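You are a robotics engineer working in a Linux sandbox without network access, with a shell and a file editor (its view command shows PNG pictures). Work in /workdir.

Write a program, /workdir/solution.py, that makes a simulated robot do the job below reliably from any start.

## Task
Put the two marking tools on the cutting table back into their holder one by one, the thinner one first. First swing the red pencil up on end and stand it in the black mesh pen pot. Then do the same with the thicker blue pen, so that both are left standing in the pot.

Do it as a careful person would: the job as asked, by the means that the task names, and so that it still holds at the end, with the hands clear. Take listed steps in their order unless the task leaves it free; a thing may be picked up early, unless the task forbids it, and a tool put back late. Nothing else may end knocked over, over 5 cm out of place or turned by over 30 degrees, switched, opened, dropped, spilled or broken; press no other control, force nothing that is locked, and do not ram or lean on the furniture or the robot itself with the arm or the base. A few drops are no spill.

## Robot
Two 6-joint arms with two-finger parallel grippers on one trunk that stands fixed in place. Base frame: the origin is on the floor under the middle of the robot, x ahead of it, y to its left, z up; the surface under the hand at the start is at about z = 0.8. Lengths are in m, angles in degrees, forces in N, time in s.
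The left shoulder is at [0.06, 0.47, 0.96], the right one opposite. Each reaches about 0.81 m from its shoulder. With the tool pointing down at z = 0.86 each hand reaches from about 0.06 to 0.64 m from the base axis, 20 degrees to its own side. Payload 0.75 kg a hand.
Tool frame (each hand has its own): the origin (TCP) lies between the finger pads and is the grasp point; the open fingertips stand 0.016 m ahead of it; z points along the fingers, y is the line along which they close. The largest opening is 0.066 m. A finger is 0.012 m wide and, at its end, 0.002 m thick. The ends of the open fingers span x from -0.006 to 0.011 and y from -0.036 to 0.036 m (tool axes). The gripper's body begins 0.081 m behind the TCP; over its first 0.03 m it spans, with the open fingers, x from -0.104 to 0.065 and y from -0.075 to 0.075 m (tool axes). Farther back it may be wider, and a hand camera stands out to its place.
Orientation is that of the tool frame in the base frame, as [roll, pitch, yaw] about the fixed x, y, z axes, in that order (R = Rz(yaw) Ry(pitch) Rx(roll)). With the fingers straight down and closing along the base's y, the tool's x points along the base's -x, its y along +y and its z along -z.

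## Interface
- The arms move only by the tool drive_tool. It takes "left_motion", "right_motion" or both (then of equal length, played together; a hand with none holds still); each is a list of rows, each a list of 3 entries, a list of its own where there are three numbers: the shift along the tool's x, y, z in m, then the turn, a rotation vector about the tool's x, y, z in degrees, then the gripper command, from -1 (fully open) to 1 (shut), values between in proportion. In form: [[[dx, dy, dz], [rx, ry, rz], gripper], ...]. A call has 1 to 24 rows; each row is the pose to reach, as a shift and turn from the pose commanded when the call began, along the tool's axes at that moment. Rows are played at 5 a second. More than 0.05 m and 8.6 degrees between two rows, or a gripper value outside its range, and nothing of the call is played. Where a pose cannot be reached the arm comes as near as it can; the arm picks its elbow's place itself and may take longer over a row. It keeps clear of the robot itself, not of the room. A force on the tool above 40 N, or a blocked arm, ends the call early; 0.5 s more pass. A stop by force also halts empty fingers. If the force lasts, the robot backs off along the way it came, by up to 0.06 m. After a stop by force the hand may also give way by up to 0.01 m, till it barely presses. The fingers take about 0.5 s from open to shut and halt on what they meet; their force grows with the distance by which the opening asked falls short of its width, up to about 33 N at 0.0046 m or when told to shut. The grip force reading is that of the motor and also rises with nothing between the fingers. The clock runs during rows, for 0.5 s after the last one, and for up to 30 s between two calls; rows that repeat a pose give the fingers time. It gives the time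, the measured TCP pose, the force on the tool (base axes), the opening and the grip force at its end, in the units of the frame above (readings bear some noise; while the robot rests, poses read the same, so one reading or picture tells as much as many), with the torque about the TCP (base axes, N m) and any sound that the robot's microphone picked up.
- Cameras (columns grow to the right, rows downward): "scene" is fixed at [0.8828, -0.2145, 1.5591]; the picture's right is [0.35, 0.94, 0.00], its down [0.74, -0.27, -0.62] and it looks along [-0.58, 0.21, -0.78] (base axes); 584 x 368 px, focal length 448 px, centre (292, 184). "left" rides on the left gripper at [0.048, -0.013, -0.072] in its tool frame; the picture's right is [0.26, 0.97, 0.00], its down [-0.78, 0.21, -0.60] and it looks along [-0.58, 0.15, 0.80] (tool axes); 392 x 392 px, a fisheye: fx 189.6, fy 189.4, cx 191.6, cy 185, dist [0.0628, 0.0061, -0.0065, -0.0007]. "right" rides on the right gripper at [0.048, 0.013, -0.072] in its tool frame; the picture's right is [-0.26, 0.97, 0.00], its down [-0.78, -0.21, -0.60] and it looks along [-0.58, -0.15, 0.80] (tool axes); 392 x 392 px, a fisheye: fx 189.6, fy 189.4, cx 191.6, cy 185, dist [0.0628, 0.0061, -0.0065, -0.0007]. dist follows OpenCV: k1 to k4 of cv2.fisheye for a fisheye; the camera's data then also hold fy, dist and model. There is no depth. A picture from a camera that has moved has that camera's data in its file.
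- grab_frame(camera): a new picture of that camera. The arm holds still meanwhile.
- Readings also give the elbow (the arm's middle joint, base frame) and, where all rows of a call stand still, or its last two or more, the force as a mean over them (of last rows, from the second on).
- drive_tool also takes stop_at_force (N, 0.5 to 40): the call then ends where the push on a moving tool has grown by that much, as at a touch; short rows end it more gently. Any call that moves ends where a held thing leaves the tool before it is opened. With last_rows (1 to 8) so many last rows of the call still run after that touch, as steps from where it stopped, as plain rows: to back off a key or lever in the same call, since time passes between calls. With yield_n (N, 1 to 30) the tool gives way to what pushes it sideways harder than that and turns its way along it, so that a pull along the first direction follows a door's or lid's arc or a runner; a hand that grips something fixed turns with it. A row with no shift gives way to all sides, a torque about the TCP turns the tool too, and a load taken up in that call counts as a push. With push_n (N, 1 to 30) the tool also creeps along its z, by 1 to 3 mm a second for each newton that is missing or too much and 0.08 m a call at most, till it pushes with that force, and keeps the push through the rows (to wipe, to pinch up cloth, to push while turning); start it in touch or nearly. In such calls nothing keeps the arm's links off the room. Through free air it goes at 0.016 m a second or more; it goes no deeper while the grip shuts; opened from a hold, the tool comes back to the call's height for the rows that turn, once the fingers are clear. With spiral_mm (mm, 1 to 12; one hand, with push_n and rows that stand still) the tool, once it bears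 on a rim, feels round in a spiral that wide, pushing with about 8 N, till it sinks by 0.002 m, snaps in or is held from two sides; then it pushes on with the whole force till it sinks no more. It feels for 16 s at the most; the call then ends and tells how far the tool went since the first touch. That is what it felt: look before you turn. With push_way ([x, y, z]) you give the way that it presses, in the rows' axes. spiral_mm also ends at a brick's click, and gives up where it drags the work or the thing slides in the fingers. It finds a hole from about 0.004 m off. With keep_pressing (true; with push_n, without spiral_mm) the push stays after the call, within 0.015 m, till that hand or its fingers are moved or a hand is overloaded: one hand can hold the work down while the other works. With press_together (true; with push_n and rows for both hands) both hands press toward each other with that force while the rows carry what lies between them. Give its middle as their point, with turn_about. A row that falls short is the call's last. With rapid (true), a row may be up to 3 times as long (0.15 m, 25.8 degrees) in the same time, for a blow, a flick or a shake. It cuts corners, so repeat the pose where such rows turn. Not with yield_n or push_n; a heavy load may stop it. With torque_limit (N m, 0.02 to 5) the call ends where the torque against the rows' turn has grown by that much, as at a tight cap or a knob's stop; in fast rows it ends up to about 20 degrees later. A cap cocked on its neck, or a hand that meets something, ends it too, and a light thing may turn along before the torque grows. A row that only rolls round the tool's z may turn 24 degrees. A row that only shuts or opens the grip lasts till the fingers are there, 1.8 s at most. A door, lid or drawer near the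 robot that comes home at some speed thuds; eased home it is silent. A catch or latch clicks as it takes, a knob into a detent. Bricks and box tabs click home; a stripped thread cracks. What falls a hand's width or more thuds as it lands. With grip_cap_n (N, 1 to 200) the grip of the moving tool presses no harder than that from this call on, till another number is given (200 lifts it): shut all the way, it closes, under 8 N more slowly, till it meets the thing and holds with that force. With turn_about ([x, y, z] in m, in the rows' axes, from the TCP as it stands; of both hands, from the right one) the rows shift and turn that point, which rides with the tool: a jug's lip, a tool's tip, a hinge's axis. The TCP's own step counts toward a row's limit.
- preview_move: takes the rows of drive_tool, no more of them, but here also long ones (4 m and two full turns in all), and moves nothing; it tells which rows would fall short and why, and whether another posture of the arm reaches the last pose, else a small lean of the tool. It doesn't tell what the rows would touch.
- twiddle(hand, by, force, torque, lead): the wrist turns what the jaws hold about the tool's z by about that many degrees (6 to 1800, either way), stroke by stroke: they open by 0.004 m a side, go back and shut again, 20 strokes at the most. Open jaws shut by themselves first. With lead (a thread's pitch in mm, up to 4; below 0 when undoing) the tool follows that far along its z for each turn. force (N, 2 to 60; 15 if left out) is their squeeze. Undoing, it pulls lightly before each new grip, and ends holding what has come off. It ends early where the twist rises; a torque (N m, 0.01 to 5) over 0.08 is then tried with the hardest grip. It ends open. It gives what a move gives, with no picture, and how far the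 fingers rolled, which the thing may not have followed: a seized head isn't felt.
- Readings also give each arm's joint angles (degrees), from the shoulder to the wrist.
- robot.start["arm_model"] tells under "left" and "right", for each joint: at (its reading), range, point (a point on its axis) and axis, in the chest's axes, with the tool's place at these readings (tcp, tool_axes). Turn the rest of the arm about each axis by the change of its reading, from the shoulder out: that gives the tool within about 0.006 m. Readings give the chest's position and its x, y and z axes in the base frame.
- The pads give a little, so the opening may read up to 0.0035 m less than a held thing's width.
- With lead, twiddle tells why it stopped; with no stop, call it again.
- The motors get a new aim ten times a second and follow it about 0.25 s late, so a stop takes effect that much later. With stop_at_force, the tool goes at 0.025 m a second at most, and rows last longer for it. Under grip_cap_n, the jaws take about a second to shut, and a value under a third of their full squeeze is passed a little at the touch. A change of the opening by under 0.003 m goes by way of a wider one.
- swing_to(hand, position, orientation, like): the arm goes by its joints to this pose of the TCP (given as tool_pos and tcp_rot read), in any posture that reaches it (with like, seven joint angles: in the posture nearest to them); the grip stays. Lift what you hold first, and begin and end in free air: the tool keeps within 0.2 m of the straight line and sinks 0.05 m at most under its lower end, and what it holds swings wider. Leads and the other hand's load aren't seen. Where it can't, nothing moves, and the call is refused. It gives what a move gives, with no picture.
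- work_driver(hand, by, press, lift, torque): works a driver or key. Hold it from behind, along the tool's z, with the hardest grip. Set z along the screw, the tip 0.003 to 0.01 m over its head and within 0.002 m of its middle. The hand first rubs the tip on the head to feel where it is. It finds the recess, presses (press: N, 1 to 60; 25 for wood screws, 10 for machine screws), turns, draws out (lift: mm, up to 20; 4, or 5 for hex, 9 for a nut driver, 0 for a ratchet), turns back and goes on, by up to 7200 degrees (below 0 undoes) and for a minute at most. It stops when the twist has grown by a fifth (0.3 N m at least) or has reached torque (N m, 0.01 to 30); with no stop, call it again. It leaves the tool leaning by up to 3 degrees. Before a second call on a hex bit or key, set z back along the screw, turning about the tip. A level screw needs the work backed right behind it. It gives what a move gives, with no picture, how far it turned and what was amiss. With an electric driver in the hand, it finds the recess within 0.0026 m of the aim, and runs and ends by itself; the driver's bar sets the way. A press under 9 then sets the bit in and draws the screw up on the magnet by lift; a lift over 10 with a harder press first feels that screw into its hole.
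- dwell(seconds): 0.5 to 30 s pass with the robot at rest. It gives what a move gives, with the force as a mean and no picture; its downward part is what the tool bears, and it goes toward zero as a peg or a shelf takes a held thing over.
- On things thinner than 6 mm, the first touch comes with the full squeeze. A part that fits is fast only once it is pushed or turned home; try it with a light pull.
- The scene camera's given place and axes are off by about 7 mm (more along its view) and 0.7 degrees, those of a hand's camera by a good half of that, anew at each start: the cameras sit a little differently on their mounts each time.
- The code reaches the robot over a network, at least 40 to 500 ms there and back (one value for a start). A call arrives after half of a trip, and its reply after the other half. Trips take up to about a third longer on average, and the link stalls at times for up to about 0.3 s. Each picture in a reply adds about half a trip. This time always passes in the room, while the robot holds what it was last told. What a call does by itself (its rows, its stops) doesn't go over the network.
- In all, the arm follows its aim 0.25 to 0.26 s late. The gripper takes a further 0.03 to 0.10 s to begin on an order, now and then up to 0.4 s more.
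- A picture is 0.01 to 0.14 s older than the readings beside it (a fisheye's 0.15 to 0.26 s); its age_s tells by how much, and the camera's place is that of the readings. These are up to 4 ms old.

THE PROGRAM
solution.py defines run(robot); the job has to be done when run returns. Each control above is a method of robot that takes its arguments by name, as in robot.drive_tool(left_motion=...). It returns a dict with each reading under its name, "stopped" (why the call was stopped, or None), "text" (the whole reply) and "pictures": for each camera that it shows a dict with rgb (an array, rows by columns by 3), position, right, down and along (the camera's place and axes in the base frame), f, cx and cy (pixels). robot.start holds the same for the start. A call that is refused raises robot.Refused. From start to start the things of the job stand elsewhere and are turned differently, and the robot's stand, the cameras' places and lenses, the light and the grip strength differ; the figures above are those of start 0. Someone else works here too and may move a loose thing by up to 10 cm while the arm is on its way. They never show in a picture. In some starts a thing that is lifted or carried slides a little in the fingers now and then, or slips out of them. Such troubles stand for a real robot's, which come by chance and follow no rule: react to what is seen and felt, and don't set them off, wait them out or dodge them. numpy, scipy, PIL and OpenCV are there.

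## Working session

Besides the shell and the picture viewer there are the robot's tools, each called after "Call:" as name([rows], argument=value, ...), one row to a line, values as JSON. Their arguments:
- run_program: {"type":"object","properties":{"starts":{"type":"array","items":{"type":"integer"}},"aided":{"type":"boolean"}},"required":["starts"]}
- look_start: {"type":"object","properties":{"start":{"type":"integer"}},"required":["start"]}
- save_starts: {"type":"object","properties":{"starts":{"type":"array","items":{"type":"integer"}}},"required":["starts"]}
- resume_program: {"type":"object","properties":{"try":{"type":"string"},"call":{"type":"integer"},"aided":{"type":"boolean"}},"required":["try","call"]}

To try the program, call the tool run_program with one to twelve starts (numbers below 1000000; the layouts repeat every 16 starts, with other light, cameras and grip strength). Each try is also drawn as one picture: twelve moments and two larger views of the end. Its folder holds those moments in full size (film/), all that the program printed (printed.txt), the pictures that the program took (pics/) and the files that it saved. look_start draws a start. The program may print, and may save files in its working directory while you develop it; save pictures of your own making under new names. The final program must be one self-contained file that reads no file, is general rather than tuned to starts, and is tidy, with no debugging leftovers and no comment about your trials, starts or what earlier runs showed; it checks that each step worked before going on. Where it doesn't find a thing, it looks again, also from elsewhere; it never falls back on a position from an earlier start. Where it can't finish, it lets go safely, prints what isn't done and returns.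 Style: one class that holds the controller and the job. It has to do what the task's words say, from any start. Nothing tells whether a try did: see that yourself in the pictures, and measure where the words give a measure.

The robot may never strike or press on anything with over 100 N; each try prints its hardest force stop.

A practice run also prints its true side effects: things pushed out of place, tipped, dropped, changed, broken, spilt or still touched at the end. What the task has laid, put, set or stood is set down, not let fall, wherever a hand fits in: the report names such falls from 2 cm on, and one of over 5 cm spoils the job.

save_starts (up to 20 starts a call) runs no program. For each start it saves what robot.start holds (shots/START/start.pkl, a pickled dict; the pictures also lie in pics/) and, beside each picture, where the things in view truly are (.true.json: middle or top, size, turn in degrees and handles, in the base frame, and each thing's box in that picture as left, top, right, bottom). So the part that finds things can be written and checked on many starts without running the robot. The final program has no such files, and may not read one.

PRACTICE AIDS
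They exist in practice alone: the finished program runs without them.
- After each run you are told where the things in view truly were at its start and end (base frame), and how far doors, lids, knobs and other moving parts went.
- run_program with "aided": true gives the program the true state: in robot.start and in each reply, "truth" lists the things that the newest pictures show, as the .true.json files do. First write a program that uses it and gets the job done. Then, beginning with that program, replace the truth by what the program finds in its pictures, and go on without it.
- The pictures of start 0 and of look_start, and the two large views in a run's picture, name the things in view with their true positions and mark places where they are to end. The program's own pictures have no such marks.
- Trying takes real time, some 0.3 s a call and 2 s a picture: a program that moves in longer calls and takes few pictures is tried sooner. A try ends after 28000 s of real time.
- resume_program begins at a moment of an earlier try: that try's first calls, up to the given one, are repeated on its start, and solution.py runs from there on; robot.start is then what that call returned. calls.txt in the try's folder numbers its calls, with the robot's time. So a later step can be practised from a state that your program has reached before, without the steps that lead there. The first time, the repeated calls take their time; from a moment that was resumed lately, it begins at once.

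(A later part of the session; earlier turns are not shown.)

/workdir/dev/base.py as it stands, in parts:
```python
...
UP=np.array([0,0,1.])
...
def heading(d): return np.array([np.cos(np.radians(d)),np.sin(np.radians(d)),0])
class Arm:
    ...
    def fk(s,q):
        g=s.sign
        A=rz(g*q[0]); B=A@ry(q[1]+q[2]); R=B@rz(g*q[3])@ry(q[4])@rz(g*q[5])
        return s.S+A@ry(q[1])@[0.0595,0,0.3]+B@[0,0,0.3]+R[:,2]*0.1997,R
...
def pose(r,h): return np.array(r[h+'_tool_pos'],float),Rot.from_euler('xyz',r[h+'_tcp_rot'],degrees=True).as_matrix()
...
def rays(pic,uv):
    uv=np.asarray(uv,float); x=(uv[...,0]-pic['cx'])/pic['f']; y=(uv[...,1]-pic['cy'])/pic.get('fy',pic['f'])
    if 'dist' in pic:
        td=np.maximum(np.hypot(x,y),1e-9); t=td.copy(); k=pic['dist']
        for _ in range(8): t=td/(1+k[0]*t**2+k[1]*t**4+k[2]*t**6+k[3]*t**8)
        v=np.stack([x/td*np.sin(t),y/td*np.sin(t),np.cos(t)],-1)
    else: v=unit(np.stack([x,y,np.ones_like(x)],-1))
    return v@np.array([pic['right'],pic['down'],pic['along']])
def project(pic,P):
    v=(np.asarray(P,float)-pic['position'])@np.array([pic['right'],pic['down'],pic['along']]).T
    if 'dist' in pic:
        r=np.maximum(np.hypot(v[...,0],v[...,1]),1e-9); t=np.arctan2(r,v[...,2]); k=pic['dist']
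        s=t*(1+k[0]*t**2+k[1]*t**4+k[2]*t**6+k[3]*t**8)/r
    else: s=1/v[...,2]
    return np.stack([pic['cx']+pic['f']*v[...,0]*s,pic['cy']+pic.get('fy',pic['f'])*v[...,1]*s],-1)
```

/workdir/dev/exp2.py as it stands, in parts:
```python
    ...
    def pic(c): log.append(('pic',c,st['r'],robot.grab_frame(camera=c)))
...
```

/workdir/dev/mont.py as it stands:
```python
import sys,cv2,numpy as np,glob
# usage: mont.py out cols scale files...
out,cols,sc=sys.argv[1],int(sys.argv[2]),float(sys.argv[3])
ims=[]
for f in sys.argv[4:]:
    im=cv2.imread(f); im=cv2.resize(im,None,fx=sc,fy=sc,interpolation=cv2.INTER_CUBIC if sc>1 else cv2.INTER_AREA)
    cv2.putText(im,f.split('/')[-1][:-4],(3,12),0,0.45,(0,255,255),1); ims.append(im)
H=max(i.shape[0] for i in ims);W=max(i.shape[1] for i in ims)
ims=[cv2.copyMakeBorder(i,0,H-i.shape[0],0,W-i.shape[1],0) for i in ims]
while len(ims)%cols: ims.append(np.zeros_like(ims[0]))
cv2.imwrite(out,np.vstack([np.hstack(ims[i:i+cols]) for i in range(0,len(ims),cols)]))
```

```bash
cd /workdir; ls runs/003_start0; cat > /tmp/an.py <<'E'
exec(open('/workdir/dev/base.py').read())
np.set_printoptions(precision=1)
for s in (0,5):
  L=pickle.load(open(f'/workdir/runs/003_start{s}/log.pkl','rb'))
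  for e in L[:30]:
    if e[0]!='go': continue
    _,h,q0,q,qb,qm,r=e; a=Arm(h); p,R=a.fk(q); pm,Rm=pose(r,h)
    print(np.round(q-q0).astype(int),q-qm,(pm-p)*1000,Rot.from_matrix(Rm@R.T).as_rotvec(degrees=True))
E
python3 /tmp/an.py | head -48; P=runs/003_start0/pics; ls $P | grep png | tr '\n' ' '; python3 - <<'E'
import cv2,glob,numpy as np
fs=sorted(glob.glob('/workdir/runs/003_start0/pics/*_right.png'))[1:]+sorted(glob.glob('/workdir/runs/003_start0/pics/*_scene.png'))[1:]
ims=[(255*(cv2.imread(f)/255)**0.55).astype('uint8') for f in fs]
a=np.hstack([cv2.resize(i,None,fx=1.3,fy=1.3) for i in ims[:3]]); b=np.hstack([cv2.resize(i[:250,250:584],(a.shape[1]//3,380)) for i in ims[3:]])
cv2.imwrite('/tmp/a.png',np.vstack([a,b]))
E
```

```text
calls.txt
film
film.png
log.pkl
pics
printed.txt
solution.py
[-40 -19  12   0  -4 -40] [-0.6 -1.4  0.  -0.1 -0.6 -0.7] [ 0.9  3.8 -8.2] [-0.1  1.9 -0.1]
[ -8 -11   2   0 -22 -22] [ 0.2 -2.3  0.8 -0.2 -1.5  0.4] [  2.9  -0.1 -17. ] [ 1.7  2.5 -0.1]
[ 0  7 -6 22 -6 -4] [-0.1 -0.4 -0.4  0.9 -0.6 -0.4] [-0.8  2.7 -8.6] [1.5 0.8 0.1]
[  6  -9   6 -46  13   6] [ 0.3 -2.2  0.5 -0.7 -0.3  0.4] [  3.8  -3.5 -15.2] [1.  1.9 0. ]
[-10   6  -4  21 -19  -7] [-0.  -0.4 -0.4  0.1 -1.   0.3] [-2.2  1.8 -9.1] [ 1.1  1.4 -0.1]
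[-3 -8  7 -9 11 29] [-0.3 -2.2  0.4 -0.3 -0.1  0.1] [  3.4  -6.2 -16.2] [ 0.8  1.8 -0.5]
[ 15   7  -3   0 -10  -1] [ 0.3 -0.6  0.6 -0.4 -1.7  0.4] [ 0.2  3.  -5.3] [1.1 1.3 0.4]
[ -9 -10   1  25  14  -3] [-0.5 -2.1  0.8  0.7 -0.2 -0.6] [  4.4  -5.4 -12.5] [1.4 1.1 0.1]
[-10   7  -3 -36   1  -3] [-0.3  0.2 -1.4 -0.1  0.  -0.3] [-4.4 -1.  -7.8] [ 0.3  1.  -0.1]
[11 -4  6 22 -4 -5] [ 0.5 -1.9 -0.1  0.3 -0.4 -0. ] [  5.1   2.5 -16.3] [1.6 1.6 0.5]
[ -9   9  -3  14 -10   2] [ 0.1 -0.2 -1.5 -0.1  0.2  0.8] [ -3.7   2.7 -11.7] [ 0.8  1.  -0.5]
[  1 -12   3   4  21 -17] [ 0.4 -1.7 -0.2  0.3  0.4 -0.1] [  6.2   1.2 -14.1] [1.  1.2 0.6]
[ -8  31 -49 -11 -25 -30] [-0.2 -0.2 -1.8  0.3  0.  -0.3] [ -0.   -2.5 -16.3] [ 0.6  1.8 -0. ]
[ -1   8   2   7 -14  10] [-0.2 -0.4 -0.3  0.2 -0.6  0.5] [-0.7 -2.6 -9.5] [ 1.   0.9 -0.5]
[ 14  -3  -3 -28  10  22] [ 0.2 -2.1 -2.3 -0.3  1.2 -0.1] [  6.4  -3.8 -40.5] [ 1.4  2.8 -0.1]
[ -1   6   1   7   2 -35] [-0.1 -0.9  0.1  0.1 -0.4 -0. ] [  0.7  -1.1 -11.1] [0.6 1.  0.1]
[  0 -10   2  -2  -8   5] [ 0.1 -3.1  0.8 -0.2 -1.2  0.4] [ 10.1  -4.6 -33.9] [1.9 2.9 0.1]
[-3  1 -5 -5 -2  5] [ 0.  -1.2  1.3 -0.8 -1.5  1.1] [ 2.6 -1.6 -9.1] [ 0.8  1.2 -0.3]
[-4  4  1 15  5  4] [-0.1 -1.   1.1  0.3 -0.9  0.1] [ 1.7 -1.8 -5.5] [ 0.6  0.5 -0.1]
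[ 0 -1 -1  0  0  0] [ 0.1 -1.7  0.5  0.5 -0.8  0. ] [  5.7   0.  -18.9] [1.2 1.6 0.2]
[ 0 -1 -1  0  0  0] [ 0.2 -2.3  0.1  0.2 -0.6  0.2] [  8.1  -1.4 -28.8] [1.5 2.3 0.1]
[ 0 -1 -1  0  0  0] [ 0.3 -2.8  1.1 -0.2 -1.4  0.4] [  9.2  -0.7 -28.5] [1.5 2.6 0. ]
[ 0 -1 -1  0  0  0] [ 0.2 -3.1  0.6  0.  -0.7  0.3] [ 11.2  -3.4 -35.3] [1.6 2.8 0.1]
[ 0 -1 -1  0  0  0] [ 0.2 -2.6 -0.3 -0.2 -0.1  0.5] [ 10.8  -2.9 -34. ] [1.5 2.6 0. ]
[ 0 -1 -1  0  0  0] [ 0.2 -2.5 -1.  -0.2 -0.1  0.4] [ 11.3  -3.1 -37.8] [1.6 3.  0.1]
[ 0 -1 -1  0  0  0] [ 0.3 -2.7 -0.7 -0.3 -0.4  0.5] [ 12.5  -2.9 -38.5] [1.8 3.3 0. ]
[ 0 -1 -1  0  0  0] [ 0.4 -2.7 -0.8 -0.4 -0.3  0.6] [ 13.5  -2.4 -39.4] [1.9 3.4 0. ]
[0 1 1 0 0 0] [ 0.2 -1.9 -0.1 -0.8 -0.7  0.7] [  7.3  -3.5 -26. ] [ 1.1  2.5 -0.4]
[0 1 1 0 0 0] [ 0.  -1.4  0.4 -0.3 -0.7  0.2] [  4.4  -3.1 -15.7] [ 0.6  1.5 -0.2]
[0 1 1 0 0 0] [-0.2 -0.9  0.5  0.  -0.8 -0.2] [ 1.5 -2.7 -8.8] [ 0.3  1.  -0.1]
[-40 -18  18   0 -10 -40] [-0.1 -1.9  0.5  0.  -0.9 -0.3] [ 3.1  1.4 -9. ] [-0.3  2.3 -0.2]
[-19 -20  17   0 -28 -34] [-0.4 -2.1  0.2  0.2 -0.7 -0.5] [  0.9  -3.6 -18. ] [1.5 2.2 0.2]
[ 0  7 -6 22 -6 -4] [ 0.1  0.1 -1.4  0.6 -0.  -0.2] [-1.6  4.7 -9.9] [1.2 0.9 0.4]
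[  6  -9   6 -46  13   6] [ 0.1 -2.5  0.2 -0.6  0.3  0. ] [  3.9  -5.8 -18.5] [ 0.8  1.9 -0.1]
[-10   6  -4  21 -19  -7] [-0.3 -0.3 -0.9  0.3 -0.3 -0.1] [-3.4 -0.2 -9.9] [ 0.9  1.1 -0.2]
[-3 -8  7 -9 11 29] [-0.1 -2.2  0.3 -0.4 -0.2  0.6] [  3.4  -4.4 -16.1] [ 0.9  1.9 -0.6]
[ 15   7  -3   0 -10  -1] [-0.1 -0.3 -0.8  0.2 -0.3 -0.4] [-1.9  2.  -9.1] [0.9 0.9 0.3]
[ -9 -10   1  25  14  -3] [-0.5 -1.8 -0.3  0.5  0.5 -0. ] [  3.2  -4.2 -16.8] [ 1.5  1.1 -0.2]
[-10   7  -3 -36   1  -3] [-0.4  0.2 -1.3 -0.5 -0.1 -0.4] [-5.4 -2.5 -8. ] [-0.1  1.2  0. ]
[11 -4  6 22 -4 -5] [-0.2 -2.1  0.1  0.6 -0.6 -0.6] [  2.4  -1.7 -17. ] [1.7 1.8 0.4]
[ -9   9  -3  14 -10   2] [-0.4 -0.2 -0.6  0.5 -0.8 -0.1] [-5.6 -0.8 -7.8] [ 1.   1.2 -0.6]
[  1 -12   3   4  21 -17] [-0.1 -1.8 -0.4  0.3  0.7 -0.5] [  4.6  -1.6 -15.7] [1.  1.4 0.6]
[ -8  31 -49 -11 -25 -30] [-0.2 -0.2 -0.9 -0.  -0.7 -0.4] [ -1.1  -2.8 -11.8] [ 0.3  1.8 -0.1]
[ -1   8   2   7 -14  10] [-0.2  0.1 -0.9  0.1  0.   0.5] [-1.2 -2.1 -7.6] [ 0.7  0.6 -0.4]
[ 14  -3  -3 -28  10  22] [ 0.2 -2.1 -2.4 -0.1  1.  -0.2] [  6.6  -2.8 -42.4] [1.7 3.2 0. ]
[ -1   6   1   7   2 -35] [-0.2 -0.3 -0.9 -0.1 -0.1  0.1] [ -2.   -1.7 -10.6] [ 0.6  1.1 -0.2]
[  0 -10   2  -2  -8   5] [-0.2 -2.9  0.1  0.2 -0.6  0. ] [  8.4  -6.8 -35.9] [ 1.9  2.8 -0. ]
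[-3  1 -5 -5 -2  5] [ 0.  -1.  -1.1 -0.7 -0.2  0.7] [  4.2  -3.6 -21.3] [ 1.   2.  -0.3]
000_left.png 000_right.png 000_scene.png 054_right.png 055_scene.png 056_left.png 058_right.png 059_scene.png 061_right.png 062_scene.png 
```

View /tmp/a.png

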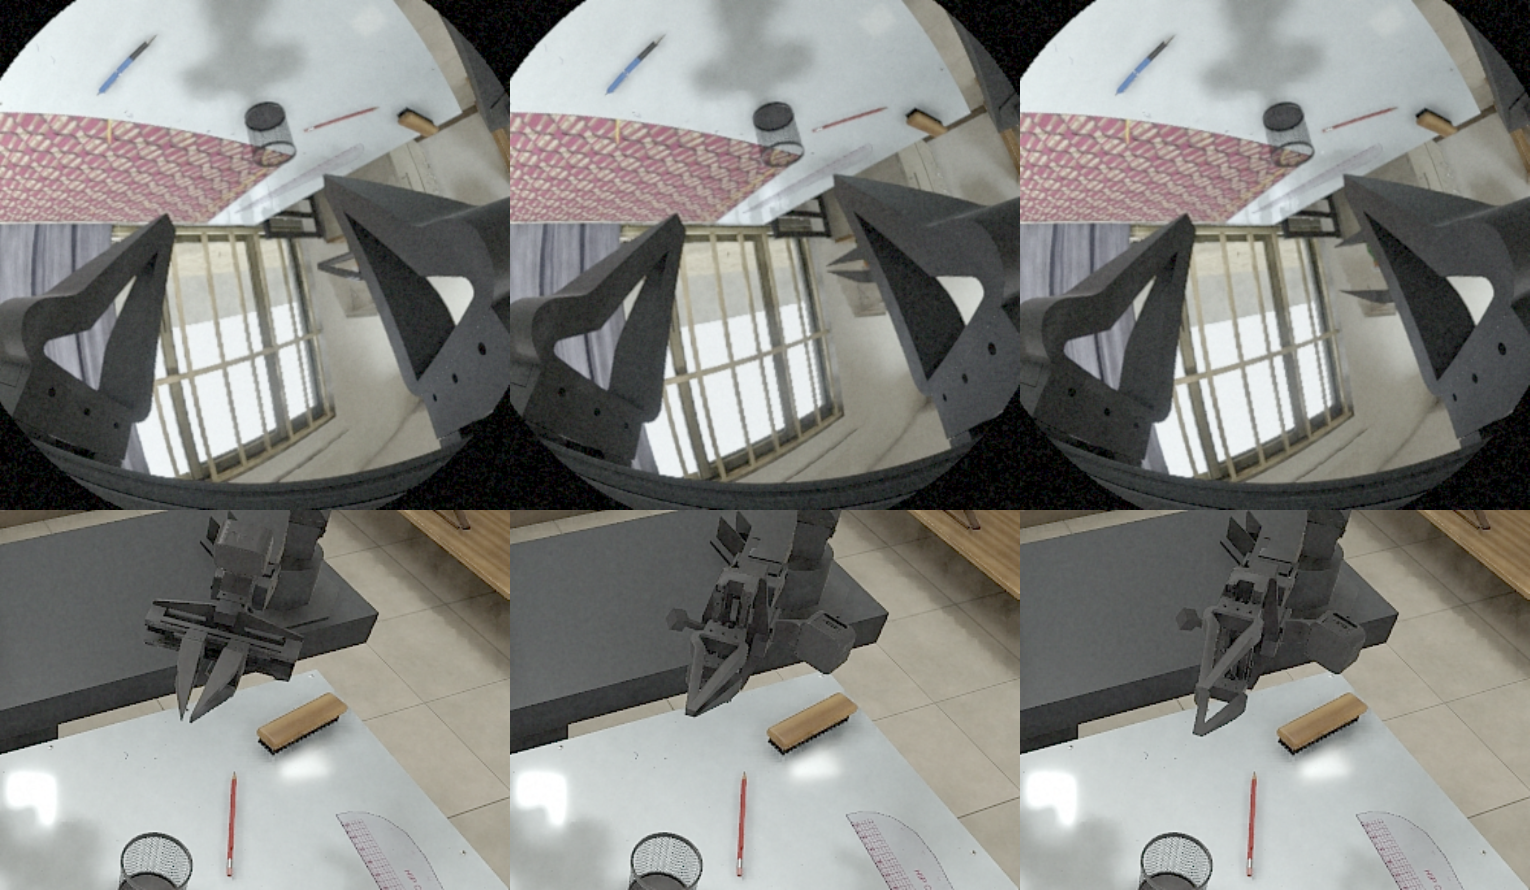

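```bash
cd /workdir; cat > /tmp/an.py <<'E'
exec(open('/workdir/dev/base.py').read())
import json
s=pickle.load(open('shots/0/start.pkl','rb')); pic=s['pictures']['left']; p,R=pose(s,'left')
xs=np.arange(-0.06,0.06,0.00025); zs=np.arange(-0.09,0.03,0.00025)
X,Z=np.meshgrid(xs,zs); P=np.stack([X,np.full_like(X,0.033),Z],-1)@R.T+p
uv=project(pic,P).astype('f4'); im=cv2.remap(pic['rgb'][...,::-1].copy(),uv[...,0],uv[...,1],cv2.INTER_LINEAR); im=(255*(im/255)**0.5).astype('uint8')
for k in range(0,480,40): im[k,::3]=(0,255,255); im[::3,k]=(0,255,255)
im[360,:]=(0,0,255); im[:,240]=(0,0,255)
rows=[]
for i in (15,1,9,6,2):
    s=pickle.load(open(f'shots/{i}/start.pkl','rb')); pic=s['pictures']['scene']
    T={t['name']:t for t in json.load(open(f'shots/{i}/pics/000_scene.true.json'))['things']}
    r=[]
    for n in ('pencil','pen'):
        d=heading(T[n]['yaw']); e=np.cross(UP,d); A,B=np.meshgrid(np.arange(-0.11,0.11,0.0005),np.arange(-0.024,0.024,0.0005))
        uv=project(pic,np.array(T[n]['centre'])+A[...,None]*d+B[...,None]*e).astype('f4')
        o=cv2.remap(pic['rgb'][...,::-1].copy(),uv[...,0],uv[...,1],cv2.INTER_CUBIC); o[:6,::20]=(0,0,0); o[:14,220]=0; r.append(o)
    rows.append(np.hstack(r))
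cv2.imwrite('/tmp/a.png',np.hstack([im,np.vstack(rows)]))
E
python3 /tmp/an.py
```

```text
(no output)
```

View /tmp/a.png

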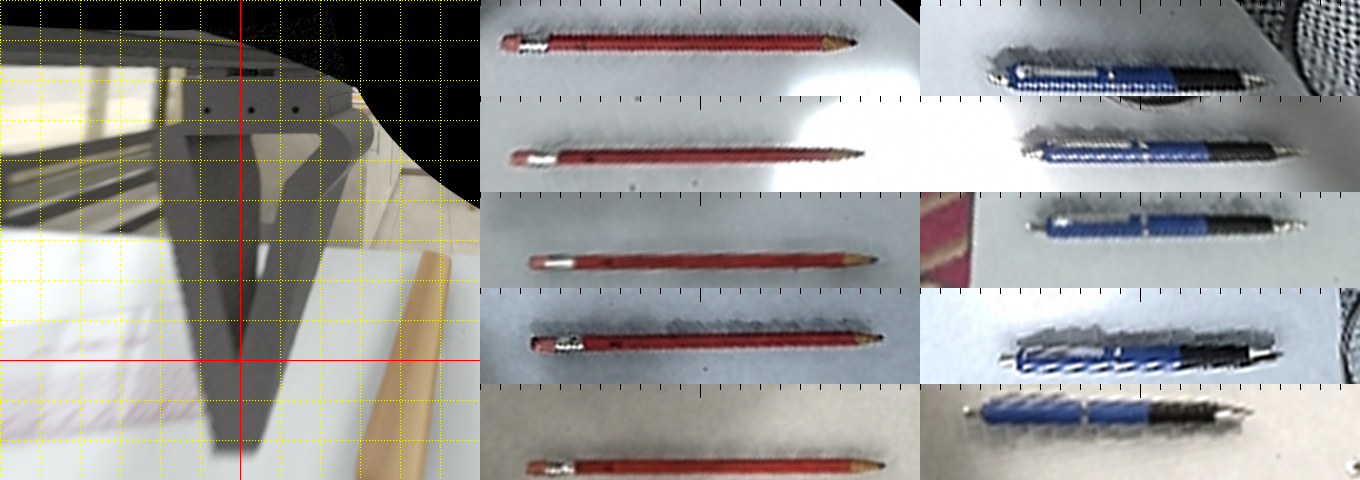

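```bash
cd /workdir; cat > /tmp/an.py <<'E'
exec(open('/workdir/dev/base.py').read())
A=np.zeros((3,3));b=np.zeros(3)
for i,uv in [(1,(74,84)),(15,(91,112)),(13,(71,70)),(5,(106,100)),(6,(50,90)),(8,(64,104)),(12,(185,36))]:
    pic=pickle.load(open(f'shots/{i}/start.pkl','rb'))['pictures']['scene']; r=rays(pic,uv); M=np.eye(3)-np.outer(r,r); A+=M; b+=M@pic['position']
print(np.linalg.solve(A,b))
E
python3 /tmp/an.py
```

```text
[ 0.2401 -0.5377  0.8893]
```

```bash
cd /workdir; cat > /tmp/an.py <<'E'
exec(open('/workdir/dev/base.py').read())
for i,uv in [(1,(74,84)),(15,(91,112)),(13,(71,70)),(5,(106,100)),(6,(50,90)),(8,(64,104)),(0,(497,68)),(3,(460,68))]:
    pic=pickle.load(open(f'shots/{i}/start.pkl','rb'))['pictures']['scene']; r=rays(pic,uv); print(i,pic['position']+r*(0.833-pic['position'][2])/r[2])
# top-down views
ims=[]
for i in (4,10,14):
    pic=pickle.load(open(f'shots/{i}/start.pkl','rb'))['pictures']['scene']
    Y,X=np.meshgrid(np.arange(-0.6,0.6,0.0025),np.arange(0.1,0.9,0.0025)); uv=project(pic,np.stack([X,Y,X*0+0.8],-1)).astype('f4')
    o=cv2.remap(pic['rgb'][...,::-1].copy(),uv[...,0],uv[...,1],cv2.INTER_LINEAR); o[::40,::4]=(0,255,255); o[::4,::40]=(0,255,255); ims.append(o)
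cv2.imwrite('/tmp/a.png',np.hstack(ims))
E
python3 /tmp/an.py
```

```text
1 [ 0.1345 -0.6151  0.833 ]
15 [ 0.1719 -0.6238  0.833 ]
13 [ 0.2057 -0.5888  0.833 ]
5 [ 0.1959 -0.5957  0.833 ]
6 [ 0.1557 -0.606   0.833 ]
8 [ 0.1849 -0.6149  0.833 ]
0 [0.1686 0.6163 0.833 ]
3 [0.169  0.5763 0.833 ]
```

View /tmp/a.png

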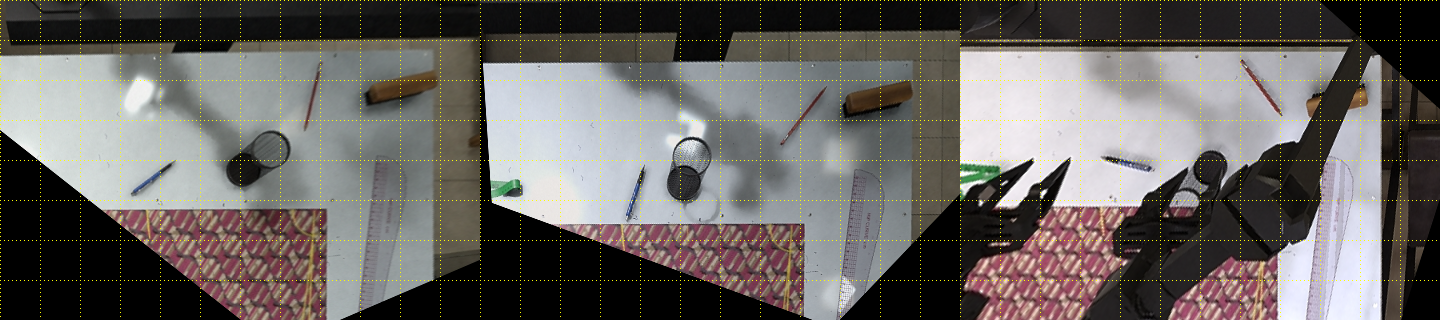

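```bash
cd /workdir; cat > dev/p1_head.py <<'E'
"""Stand the red pencil, then the blue pen, in the mesh pen pot.

Each tool is pinched near one end, swung upright and lowered to the pot's floor,
while the other hand's camera and the scene camera watch it.
Lengths are in metres and angles in degrees, in the base frame unless said otherwise.
"""
import itertools
from types import SimpleNamespace

import cv2
import numpy as np
from scipy import ndimage
from scipy.optimize import least_squares
from scipy.spatial.transform import Rotation

UP = np.array([0.0, 0.0, 1.0])
HANDS = ("left", "right")
OTHER = {"left": "right", "right": "left"}

TABLE_Z = 0.8
POT_RADIUS = 0.04
POT_BORE = 0.037
POT_FLOOR_Z = 0.804
POT_RIM_Z = 0.898
PLATFORM_X, PLATFORM_Z = 0.2, 0.845

FULL_OPENING = 0.066
PICK_OPENING = 0.036
FINGERTIP = 0.016

# body: length of the coloured barrel; spare: what stands out beyond the fingers.
PENCIL = SimpleNamespace(name="pencil", length=0.172, body=0.133, radius=0.004, spare=0.04)
PEN = SimpleNamespace(name="pen", length=0.142, body=0.117, radius=0.005, spare=0.025)


def unit(v):
    v = np.asarray(v, float)
    return v / np.maximum(np.linalg.norm(v, axis=-1, keepdims=True), 1e-12)


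def heading(angle):
    return np.array([np.cos(np.radians(angle)), np.sin(np.radians(angle)), 0.0])


def bearing(v):
    return np.degrees(np.arctan2(v[1], v[0]))


def at_height(p, z):
    return np.array([p[0], p[1], z])


def turn(rotvec):
    return cv2.Rodrigues(np.radians(np.asarray(rotvec, float)))[0]


def turn_vector(matrix):
    return Rotation.from_matrix(matrix).as_rotvec(degrees=True)


def triad(first, second):
    """Orthonormal columns: along `first`, toward `second`, and across both."""
    a = unit(first)
    b = unit(second - (second @ a) * a)
    return np.stack([a, b, np.cross(a, b)], axis=1)


def gaps(points, others):
    """Distance from each of `points` to the nearest of `others`."""
    return np.linalg.norm(points[:, None] - others[None], axis=2).min(axis=1)


E
cat > dev/p2_motion.py <<'E'
class PenPotJob:
    """Drives both arms, reads the cameras and does the job.

    A step that did not work raises RuntimeError; the tool is then looked for afresh.
    """

    def __init__(self, robot):
        self.robot = robot
        self.state = robot.start
        self.arms = {hand: self.read_arm(hand) for hand in HANDS}
        self.pot = None
        self.clutter = np.empty((0, 3))
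        self.standing = {}

    # ------------------------------------------------------------------ kinematics

    def read_arm(self, hand):
        model = self.state["arm_model"][hand]
        points = np.array(model["point"])
        limits = np.delete(np.array(model["range"], float), 2, axis=0)
        upper = points[3] - points[1]
        return SimpleNamespace(
            shoulder=points[1] + self.state["chest position"],
            sign=np.sign(model["axis"][0][2]),
            upper=np.linalg.norm(upper),
            crank=np.degrees(np.arctan2(np.hypot(*upper[:2]), upper[2])) - model["at"][1],
            fore=np.linalg.norm(points[5] - points[3]),
            tool=np.linalg.norm(model["tcp"] - points[5]),
            low=limits[:, 0], high=limits[:, 1],
            aim=None, way=np.zeros(6), opening=FULL_OPENING)

    def forward(self, hand, q):
        arm = self.arms[hand]
        base = turn(UP * arm.sign * q[0])
        fore = base @ turn([0, q[1] + q[2], 0])
        rot = fore @ turn(UP * arm.sign * q[3]) @ turn([0, q[4], 0]) @ turn(UP * arm.sign * q[5])
        elbow = arm.shoulder + arm.upper * (base @ turn([0, q[1] + arm.crank, 0]))[:, 2]
        return elbow + arm.fore * fore[:, 2] + arm.tool * rot[:, 2], rot

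    def spare_reach(self, hand, pos, rot):
        arm = self.arms[hand]
        return arm.upper + arm.fore - np.linalg.norm(pos - arm.tool * rot[:, 2] - arm.shoulder)

    def inverse(self, hand, pos, rot, near):
        """The joint angles for a pose that lie nearest to `near`, or None."""
        arm = self.arms[hand]
        wrist = pos - arm.tool * rot[:, 2] - arm.shoulder
        a, b, c = arm.upper, arm.fore, np.linalg.norm(wrist)
        if not 0.1 < c < a + b - 0.002:
            return None
        slope = np.degrees(np.arccos(wrist[2] / c))
        shoulder = slope - np.degrees(np.arccos((a * a + c * c - b * b) / (2 * a * c))) - arm.crank
        pitch = slope + np.degrees(np.arccos((b * b + c * c - a * a) / (2 * b * c)))
        w = (turn(UP * bearing(wrist)) @ turn([0, pitch, 0])).T @ rot
        bend = np.degrees(np.arccos(np.clip(w[2, 2], -1, 1)))
        options = [np.array([arm.sign * bearing(wrist), shoulder, pitch - shoulder,
                             arm.sign * bearing(k * w[:2, 2]), k * bend,
                             arm.sign * bearing([-k * w[2, 0], k * w[2, 1]])]) for k in (1, -1)]
        q = min(options, key=lambda option: np.abs(option - near)[3:5] @ [1, 3])
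        return q if self.joint_margin(hand, q) > 0 else None

    def joint_margin(self, hand, q):
        return min((q - self.arms[hand].low).min(), (self.arms[hand].high - q).min())

    def within_reach(self, hand, pos, rot):
        """`pos`, drawn level toward the shoulder until the arm reaches it easily."""
        for _ in range(40):
            if self.spare_reach(hand, pos, rot) > 0.012:
                break
            inward = self.arms[hand].shoulder - pos + self.arms[hand].tool * rot[:, 2]
            pos = pos + 0.005 * unit(at_height(inward, 0))
        return pos

    def joints(self, hand):
        return np.delete(np.array(self.state[hand + "_joint angles"], float), 2)

    def pose(self, hand):
        rot = Rotation.from_euler("xyz", self.state[hand + "_tcp_rot"], degrees=True)
        return np.array(self.state[hand + "_tool_pos"], float), rot.as_matrix()

    # ---------------------------------------------------------------------- motion

    def lead(self, hand, q):
        """How far each joint's command has to lead it, against weight and friction."""
        arm = self.arms[hand]
        pos, rot = self.forward(hand, q)
        lever = np.hypot(*(pos - arm.tool * rot[:, 2] - arm.shoulder)[:2])
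        weight = np.array([0, -3.1 * lever, -0.6, 0, -0.3, 0])
        friction = np.array([0.2, 2.1 * lever, 0.4, 0.1, 0.1, 0.1])
        return weight + friction * arm.way

    def anchor(self, hand):
        """Command the pose the arm is in, so that the pose that rows start from is known."""
        arm = self.arms[hand]
        q = self.joints(hand)
        arm.way = np.zeros(6)
        pos, rot = arm.aim = self.forward(hand, q + self.lead(hand, q))
        angles = Rotation.from_matrix(rot).as_euler("xyz", degrees=True)
        try:
            self.state = self.robot.swing_to(hand=hand, position=pos.tolist(),
                                             orientation=angles.tolist(),
                                             like=np.insert(q, 2, 0).tolist())
        except self.robot.Refused:
            pass

    def play(self, hand, poses):
        """Command the tool through `poses` and let it come to rest at the last."""
        arm = self.arms[hand]
        steps = [arm.aim]
        for pos, rot in poses:
            start, start_rot = steps[-1]
            twist = turn_vector(start_rot.T @ rot)
            count = int(max(np.linalg.norm(pos - start) / 0.045, np.linalg.norm(twist) / 8.2)) + 1
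            steps += [(start + (pos - start) * k / count, start_rot @ turn(twist * k / count))
                      for k in range(1, count + 1)]
        steps.append(steps[-1])
        grip = 1 - 2 * arm.opening / FULL_OPENING
        for first in range(1, len(steps), 20):
            start, start_rot = arm.aim
            chunk = steps[first:first + 20]
            rows = [[(start_rot.T @ (pos - start)).tolist(),
                     turn_vector(start_rot.T @ rot).tolist(), grip] for pos, rot in chunk]
            self.state = self.robot.drive_tool(**{hand + "_motion": rows})
            arm.aim = chunk[-1]
            stopped = self.state["stopped"]
            if stopped:
                self.anchor(hand)
                raise RuntimeError(f"the {hand} arm was stopped: {stopped}")

    def follow(self, hand, path, trim):
        """Run through a joint path; `trim` is the share of the present error that is made up."""
        arm = self.arms[hand]
        last = self.joints(hand)
        pos, rot = self.forward(hand, last + self.lead(hand, last))
        shift = trim * (arm.aim[0] - pos)
        twist = turn(trim * turn_vector(arm.aim[1] @ rot.T))
        poses = []
        for q in path:
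            arm.way = np.clip(arm.way + (q - last) / 0.12, -1, 1)
            pos, rot = self.forward(hand, q + self.lead(hand, q))
            poses.append((pos + shift, twist @ rot))
            last = q
        self.play(hand, poses)

    def joint_path(self, hand, start, goal, stride=0.025):
        poses = [self.forward(hand, q) for q in np.linspace(start, goal, 9)]
        rate = max(max(np.linalg.norm(b[0] - a[0]) / stride,
                       np.linalg.norm(turn_vector(a[1].T @ b[1])) / 7.5)
                   for a, b in zip(poses, poses[1:]))
        count = int(max(8 * rate, np.abs(goal - start).max() / 8)) + 1
        return np.linspace(start, goal, count + 1)[1:]

    def move(self, hand, pos, rot, stride=0.02, trim=1.0):
        """Go to a pose in a straight line, `stride` a row."""
        start, start_rot = self.pose(hand)
        twist = turn_vector(start_rot.T @ rot)
        count = int(max(np.linalg.norm(pos - start) / stride, np.linalg.norm(twist) / 6)) + 1
        path = [self.joints(hand)]
        for share in np.linspace(0, 1, count + 1)[1:]:
            q = self.inverse(hand, start + share * (pos - start),
                             start_rot @ turn(share * twist), path[-1])
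            if q is None:
                raise RuntimeError(f"the {hand} arm cannot reach {pos.round(3)}")
            path.append(q)
        self.follow(hand, path[1:], trim)

    def settle(self, hand, pos, rot, within=0.003, stride=0.02):
        """Move, then make up for what the soft joints fell short by."""
        for _ in range(5):
            self.move(hand, pos, rot, stride)
            if np.linalg.norm(self.pose(hand)[0] - pos) < within:
                break

    def rise(self, hand, height):
        """Lift the tool straight up, if it is below that height."""
        pos, rot = self.pose(hand)
        if pos[2] < height - 0.01:
            self.move(hand, self.within_reach(hand, at_height(pos, height), rot), rot, trim=0)

    def set_fingers(self, hand, opening):
        arm = self.arms[hand]
        arm.opening = opening
        self.play(hand, [arm.aim] * 2)

    def touch_table(self, hand):
        """Sink in small steps until the fingertips stay behind their command."""
        arm = self.arms[hand]
        step, behind = 0.003, 0.0
        for _ in range(18):
            before = self.pose(hand)[0][2]
            self.play(hand, [(arm.aim[0] - step * UP, arm.aim[1])])
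            sunk = before - self.pose(hand)[0][2]
            behind = max(0.0, behind + 0.8 * step - sunk)
            self.note("touch", round(sunk * 1000, 1), round(self.tip_height(hand) * 1000, 1), self.state[hand + "_force"])
            if behind > 0.0045:
                return
        raise RuntimeError("the fingers did not meet the table")

    def tip_height(self, hand):
        pos, rot = self.pose(hand)
        return pos[2] + FINGERTIP * rot[2, 2] - TABLE_Z

E
cat > dev/p3_plan.py <<'E'
    # -------------------------------------------------------------------- planning

    @staticmethod
    def hand_shape(opening):
        """Points on the fingers and on the gripper's body, in the tool frame."""
        fingers = [(x, side * (opening / 2 + y), FINGERTIP - back)
                   for back in np.linspace(0, 0.066, 7) for side in (1, -1)
                   for x in (-0.006 - 0.25 * back, 0.009 + 0.3 * back)
                   for y in (0, 0.003 + 0.4 * back)]
        boxes = [((-0.04, 0.04), (-0.076, 0.076), (-0.111, -0.075)),
                 ((-0.105, -0.04), (-0.025, 0.025), (-0.15, -0.083)),
                 ((0.035, 0.065), (-0.03, 0.03), (-0.1, -0.06)),
                 ((-0.035, 0.035), (-0.035, 0.035), (-0.24, -0.11))]
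        body = [point for box in boxes for point in itertools.product(
            *[np.linspace(a, b, int((b - a) / 0.03) + 2) for a, b in box])]
        return np.array(fingers), np.array(body)

    def clearance(self, points):
        """Least distance from the pot, the tools in it, other things and the robot's platform."""
        pot = np.stack([np.hypot(*(points - self.pot)[:, :2].T) - POT_RADIUS,
                        points[:, 2] - POT_RIM_Z])
        platform = np.stack([points[:, 0] - PLATFORM_X, points[:, 2] - PLATFORM_Z])
        least = min((np.linalg.norm(np.maximum(out, 0), axis=0)
                     + np.minimum(out.max(axis=0), 0)).min() for out in (pot, platform))
        things = np.vstack([self.clutter, *self.standing.values()])
        return min(least, gaps(points, things).min() - 0.004) if len(things) else least

    @staticmethod
    def upright(axis, azimuth, down=-UP):
        """The tool's axes with the held `axis` along `down` and the fingers toward `azimuth`."""
        return triad(down, heading(azimuth)) @ triad(axis, UP).T

    @staticmethod
    def pinch_pose(item, place, grip):
        """The pose with the fingertips on the table, either side of the tool near its top end."""
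        foot_way = unit(at_height(place.axis, 0))
        foot_way = foot_way * np.sign(foot_way @ grip.foot_way)
        rot = turn(foot_way * grip.roll) @ triad(foot_way, -UP) @ triad(grip.axis, UP).T
        pinch = at_height(place.centre, TABLE_Z + item.radius)
        pinch = pinch - (item.length / 2 - item.spare) * foot_way
        return pinch - rot @ grip.pinch, rot

    def posture_cost(self, hand, pos, rot, near):
        """Joint angles for a pose, and how awkward they are."""
        q = self.inverse(hand, pos, rot, near)
        if q is None:
            return None, np.inf
        return q, (max(0, 1 - self.spare_reach(hand, pos, rot) / 0.025) ** 2 * 6
                   + max(0, 1 - self.joint_margin(hand, q) / 20) ** 2 * 6
                   + max(0, 1 - abs(q[4]) / 22) ** 2 * 6)

    def plan_insertion(self, hand, foot, axis, spot, near):
        """The best way to face when the held tool stands over `spot`: (cost, azimuth, joints)."""
        fingers, body = self.hand_shape(0.03)
        radial = bearing(spot - self.arms[hand].shoulder)
        best = (np.inf, None, None)
        for swerve in range(-50, 51, 10):
            rot = self.upright(axis, radial + swerve)
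            high = at_height(spot, POT_RIM_Z + 0.025) - rot @ foot
            low = at_height(spot, POT_FLOOR_Z) - rot @ foot
            q, cost = self.posture_cost(hand, high, rot, near)
            if q is None:
                continue
            q_low, low_cost = self.posture_cost(hand, low, rot, q)
            if q_low is None:
                continue
            cost += low_cost + np.abs(q - q_low).max() / 60 + np.abs(q - near)[3:].sum() / 300
            cost += (swerve / 50) ** 2 + 3 * (q[4] * near[4] < 0)
            body_low = low + body @ rot.T
            cost += 10 * max(0, 1 - (body_low[:, 2].min() - TABLE_Z) / 0.045) ** 2
            cost += 10 * max(0, 1 - self.clearance(body_low) / 0.03) ** 2
            cost += 5 * max(0, 1 - self.clearance(low + fingers @ rot.T) / 0.018) ** 2
            if cost < best[0]:
                best = (cost, radial + swerve, q)
        return best

    def plan_grips(self, item, place):
        """All ways to pinch the tool that keep the hand clear, the easiest first."""
        fingers, body = self.hand_shape(PICK_OPENING)
        grips = []
        for hand, end, side, tilt, roll in itertools.product(
                HANDS, (1, -1), (1, -1), (0, 10, 20, 30), (0, 10, -10, 20, -20)):
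            sine, cosine = np.sin(np.radians(tilt)), np.cos(np.radians(tilt))
            grip = SimpleNamespace(
                hand=hand, foot_way=end * place.axis, roll=roll, tilt=tilt, side=side,
                axis=np.array([side * cosine, 0, sine]),
                pinch=np.array([0, 0, FINGERTIP - (item.radius - 0.006 * sine) / cosine]))
            pos, rot = self.pinch_pose(item, place, grip)
            grip.joints, cost = self.posture_cost(hand, pos, rot, np.array([0, 0, 0, 0, 60, 0]))
            if grip.joints is None:
                continue
            room = min(self.clearance(pos + np.vstack([fingers, body]) @ rot.T),
                       (pos + body @ rot.T)[:, 2].min() - TABLE_Z - 0.01)
            if room < 0.006:
                continue
            grip.room = room
            grip.cost = (cost + 12 * max(0, 1 - room / 0.035) ** 2 + abs(roll) / 8
                         + ((tilt - 20) / 20) ** 2 + 2.0 * (side < 0))
            grip.foot = grip.pinch + (item.length - item.spare) * grip.axis
            grips.append(grip)
        return sorted(grips, key=lambda grip: grip.cost)

    def plan_transfer(self, item, place):
        """The best grip from which the same hand can stand the tool in the pot, or None."""
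        best, least = None, 25.0
        for grip in self.plan_grips(item, place):
            if grip.cost >= least:
                break
            cost, grip.azimuth, grip.q_in = self.plan_insertion(grip.hand, grip.foot, grip.axis, self.pot, grip.joints)
            grip.total = cost + grip.cost
            if grip.cost + cost < least:
                best, least = grip, grip.cost + cost
        return best

E
cat > dev/tplan.py <<'E'
import pickle,json,time
src=''.join(open(f'/workdir/dev/{f}.py').read() for f in ('p1_head','p2_motion','p3_plan')); exec(src)
np.set_printoptions(precision=0,suppress=True,linewidth=170)
def truth(i):
    T={}
    for c in ['scene','left','right']:
        for t in json.load(open(f'/workdir/shots/{i}/pics/000_{c}.true.json'))['things']: T[t['name']]=t
    return T
for i in range(16):
    s=pickle.load(open(f'/workdir/shots/{i}/start.pkl','rb')); J=PenPotJob(SimpleNamespace(start=s)); T=truth(i)
    J.pot=at_height(T['pen pot']['centre'],TABLE_Z)
    b=T['clothes brush']; d=heading(b['yaw']); J.clutter=np.array([at_height(b['centre'],z)+d*a+np.cross(d,UP)*w for a in np.linspace(-.075,.075,11) for w in (-.02,.02) for z in (.81,.83)])
    for it in (PENCIL,PEN):
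        t=time.time(); g=J.plan_transfer(it,SimpleNamespace(centre=np.array(T[it.name]['centre']),axis=heading(T[it.name]['yaw'])))
        print(i,it.name,None if g is None else (g.hand,g.side,g.tilt,g.roll,f'room {g.room*1000:.0f} cost {g.cost:.1f} {g.total:.1f}',str(g.joints),str(g.q_in),round(g.azimuth-bearing(J.pot-J.arms[g.hand].shoulder))),f'{time.time()-t:.1f}')
E
python3 dev/tplan.py
```

```text
0 pencil ('left', 1, 20, 10, 'room 36 cost 1.2 2.6', '[  43.   22.  113.  -28.   30. -147.]', '[ 35.  24.  82.  77.  27. -86.]', -20) 0.1
0 pen ('right', 1, 20, 0, 'room 49 cost 0.0 1.5', '[ 39.  29.  99. -26.  45. -98.]', '[ 35.  36.  65.  72.  41. -83.]', 30) 0.2
1 pencil ('left', 1, 20, 0, 'room 49 cost 0.0 1.1', '[44. 43. 74. 21. 68. 71.]', '[ 55.  45.  46. -52.  33.  57.]', 20) 0.1
1 pen ('right', 1, 20, 0, 'room 49 cost 0.0 1.5', '[  47.   30.   99.  -25.   43. -106.]', '[ 26.  25.  84.  81.  40. -95.]', 30) 0.1
2 pencil ('right', 1, 30, 0, 'room 26 cost 1.0 2.1', '[ 43.  49.  64.  31.  52. 110.]', '[ 50.  43.  43. -20.  36.  23.]', -10) 0.1
2 pen ('right', 1, 20, 0, 'room 49 cost 0.0 1.5', '[ 49.  34.  90. -24.  51. -96.]', '[ 40.  42.  53.  59.  30. -65.]', 20) 0.1
3 pencil ('left', 1, 20, 0, 'room 49 cost 0.2 1.5', '[16. 53. 53. 21. 71. 92.]', '[ 55.   9. 104. -85.  42. 103.]', 30) 0.1
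3 pen ('right', 1, 20, 0, 'room 49 cost 0.0 1.5', '[30. 35. 89. 24. 59. 77.]', '[ 62.  41.  55. -60.  30.  66.]', -20) 0.1
4 pencil ('left', 1, 10, 0, 'room 35 cost 0.2 1.3', '[  55.   18.  118.  -11.   37. -130.]', '[  37.   29.   80.  105.   29. -112.]', -20) 0.1
4 pen ('right', 1, 20, 0, 'room 37 cost 0.0 1.6', '[ 39.  46.  68. -22.  68. -80.]', '[ 33.  30.  75.  76.  40. -89.]', 30) 0.1
5 pencil ('left', 1, 20, 0, 'room 41 cost 0.0 1.2', '[ 54.  26. 105. -27.  42. -99.]', '[ 33.  35.  64.  69.  41. -80.]', -30) 0.1
5 pen ('right', 1, 20, 0, 'room 49 cost 0.0 1.6', '[ 14.  21. 115.  27.  33. 114.]', '[ 52.  29.  76. -76.  27.  84.]', -20) 0.2
6 pencil ('left', 1, 20, 0, 'room 27 cost 0.9 2.3', '[ 29.  27. 103.   9.  30. 159.]', '[ 55.  27.  78. -74.  28.  82.]', 20) 0.1
6 pen ('right', 1, 20, 0, 'room 49 cost 0.0 1.6', '[22. 46. 68. 22. 67. 82.]', '[ 57.  29.  76. -77.  40.  90.]', -30) 0.1
7 pencil ('left', 1, 20, 0, 'room 49 cost 0.0 1.3', '[  48.   29.  100.  -13.   33. -150.]', '[ 38.  33.  67.  66.  29. -73.]', -20) 0.1
7 pen ('right', 1, 20, 10, 'room 30 cost 1.5 3.0', '[  42.   35.   89.  -19.   39. -106.]', '[ 31.  29.  76.  77.  40. -90.]', 30) 0.1
8 pencil ('left', 1, 20, 0, 'room 49 cost 0.0 1.4', '[24. 49. 62. 11. 86. 31.]', '[ 53.  34.  65. -70.  41.  80.]', 30) 0.1
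8 pen ('right', 1, 20, 0, 'room 49 cost 0.0 1.6', '[36. 45. 69. 13. 81. 38.]', '[ 55.  42.  54. -66.  42.  76.]', -30) 0.1
9 pencil ('left', 1, 20, 0, 'room 49 cost 0.0 1.3', '[28. 43. 74. 21. 69. 71.]', '[ 60.  27.  76. -75.  41.  88.]', 30) 0.1
9 pen ('right', 1, 30, 0, 'room 26 cost 1.1 2.6', '[  46.   34.   94.  -38.   38. -102.]', '[ 36.  26.  74.  57.  43. -72.]', 30) 0.1
10 pencil ('left', 1, 10, 0, 'room 70 cost 0.2 3.6', '[38. 46. 66.  0. 78.  0.]', '[ 51.  49.  45. -65.  15.  66.]', 10) 0.1
10 pen ('right', 1, 20, 20, 'room 26 cost 3.3 4.8', '[  29.   36.   91.   -5.   26. -124.]', '[ 27.  23.  87.  84.  27. -94.]', 20) 0.1
11 pencil ('left', 1, 20, 0, 'room 49 cost 0.0 1.2', '[41. 40. 78. 23. 61. 84.]', '[ 60.  42.  51. -55.  31.  61.]', 20) 0.1
11 pen ('right', 1, 20, 0, 'room 36 cost 0.0 1.9', '[27. 35. 88.  5. 76. 13.]', '[ 53.  15.  99. -87.  41. 104.]', -30) 0.1
12 pencil ('right', 1, 30, 0, 'room 26 cost 3.4 4.8', '[  53.   56.   51.   -6.   43. -168.]', '[ 21.  10.  96.  63.  42. -81.]', 30) 0.1
12 pen ('right', 1, 20, 0, 'room 49 cost 0.3 2.1', '[ 6. 55. 51. 18. 83. 63.]', '[ 45.   8. 109. -97.  29. 110.]', -20) 0.1
13 pencil ('left', 1, 20, 0, 'room 49 cost 0.0 1.3', '[ 39.  35.  90. -15.  71. -39.]', '[ 33.  38.  59.  67.  42. -77.]', -30) 0.1
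13 pen ('right', 1, 20, 0, 'room 49 cost 0.0 1.6', '[ 24.  25. 107.  24.  56.  61.]', '[ 54.  34.  68. -73.  40.  85.]', -30) 0.2
14 pencil ('left', 1, 20, 0, 'room 41 cost 0.0 1.3', '[ 34.  29. 100.  22.  60.  58.]', '[ 56.  26.  79. -76.  41.  89.]', 30) 0.1
14 pen ('right', 1, 20, 0, 'room 49 cost 0.0 1.5', '[ 23.  33.  93.  23.  44. 111.]', '[ 58.  35.  66. -72.  41.  84.]', -30) 0.1
15 pencil ('left', 1, 20, 0, 'room 49 cost 0.0 1.2', '[29. 49. 61. 21. 68. 91.]', '[ 63.  32.  68. -72.  41.  83.]', 30) 0.1
15 pen ('right', 1, 10, -10, 'room 47 cost 1.6 4.1', '[26. 53. 54. 15. 74. 42.]', '[  55.   17.  103. -120.   35.  131.]', -20) 0.1
```

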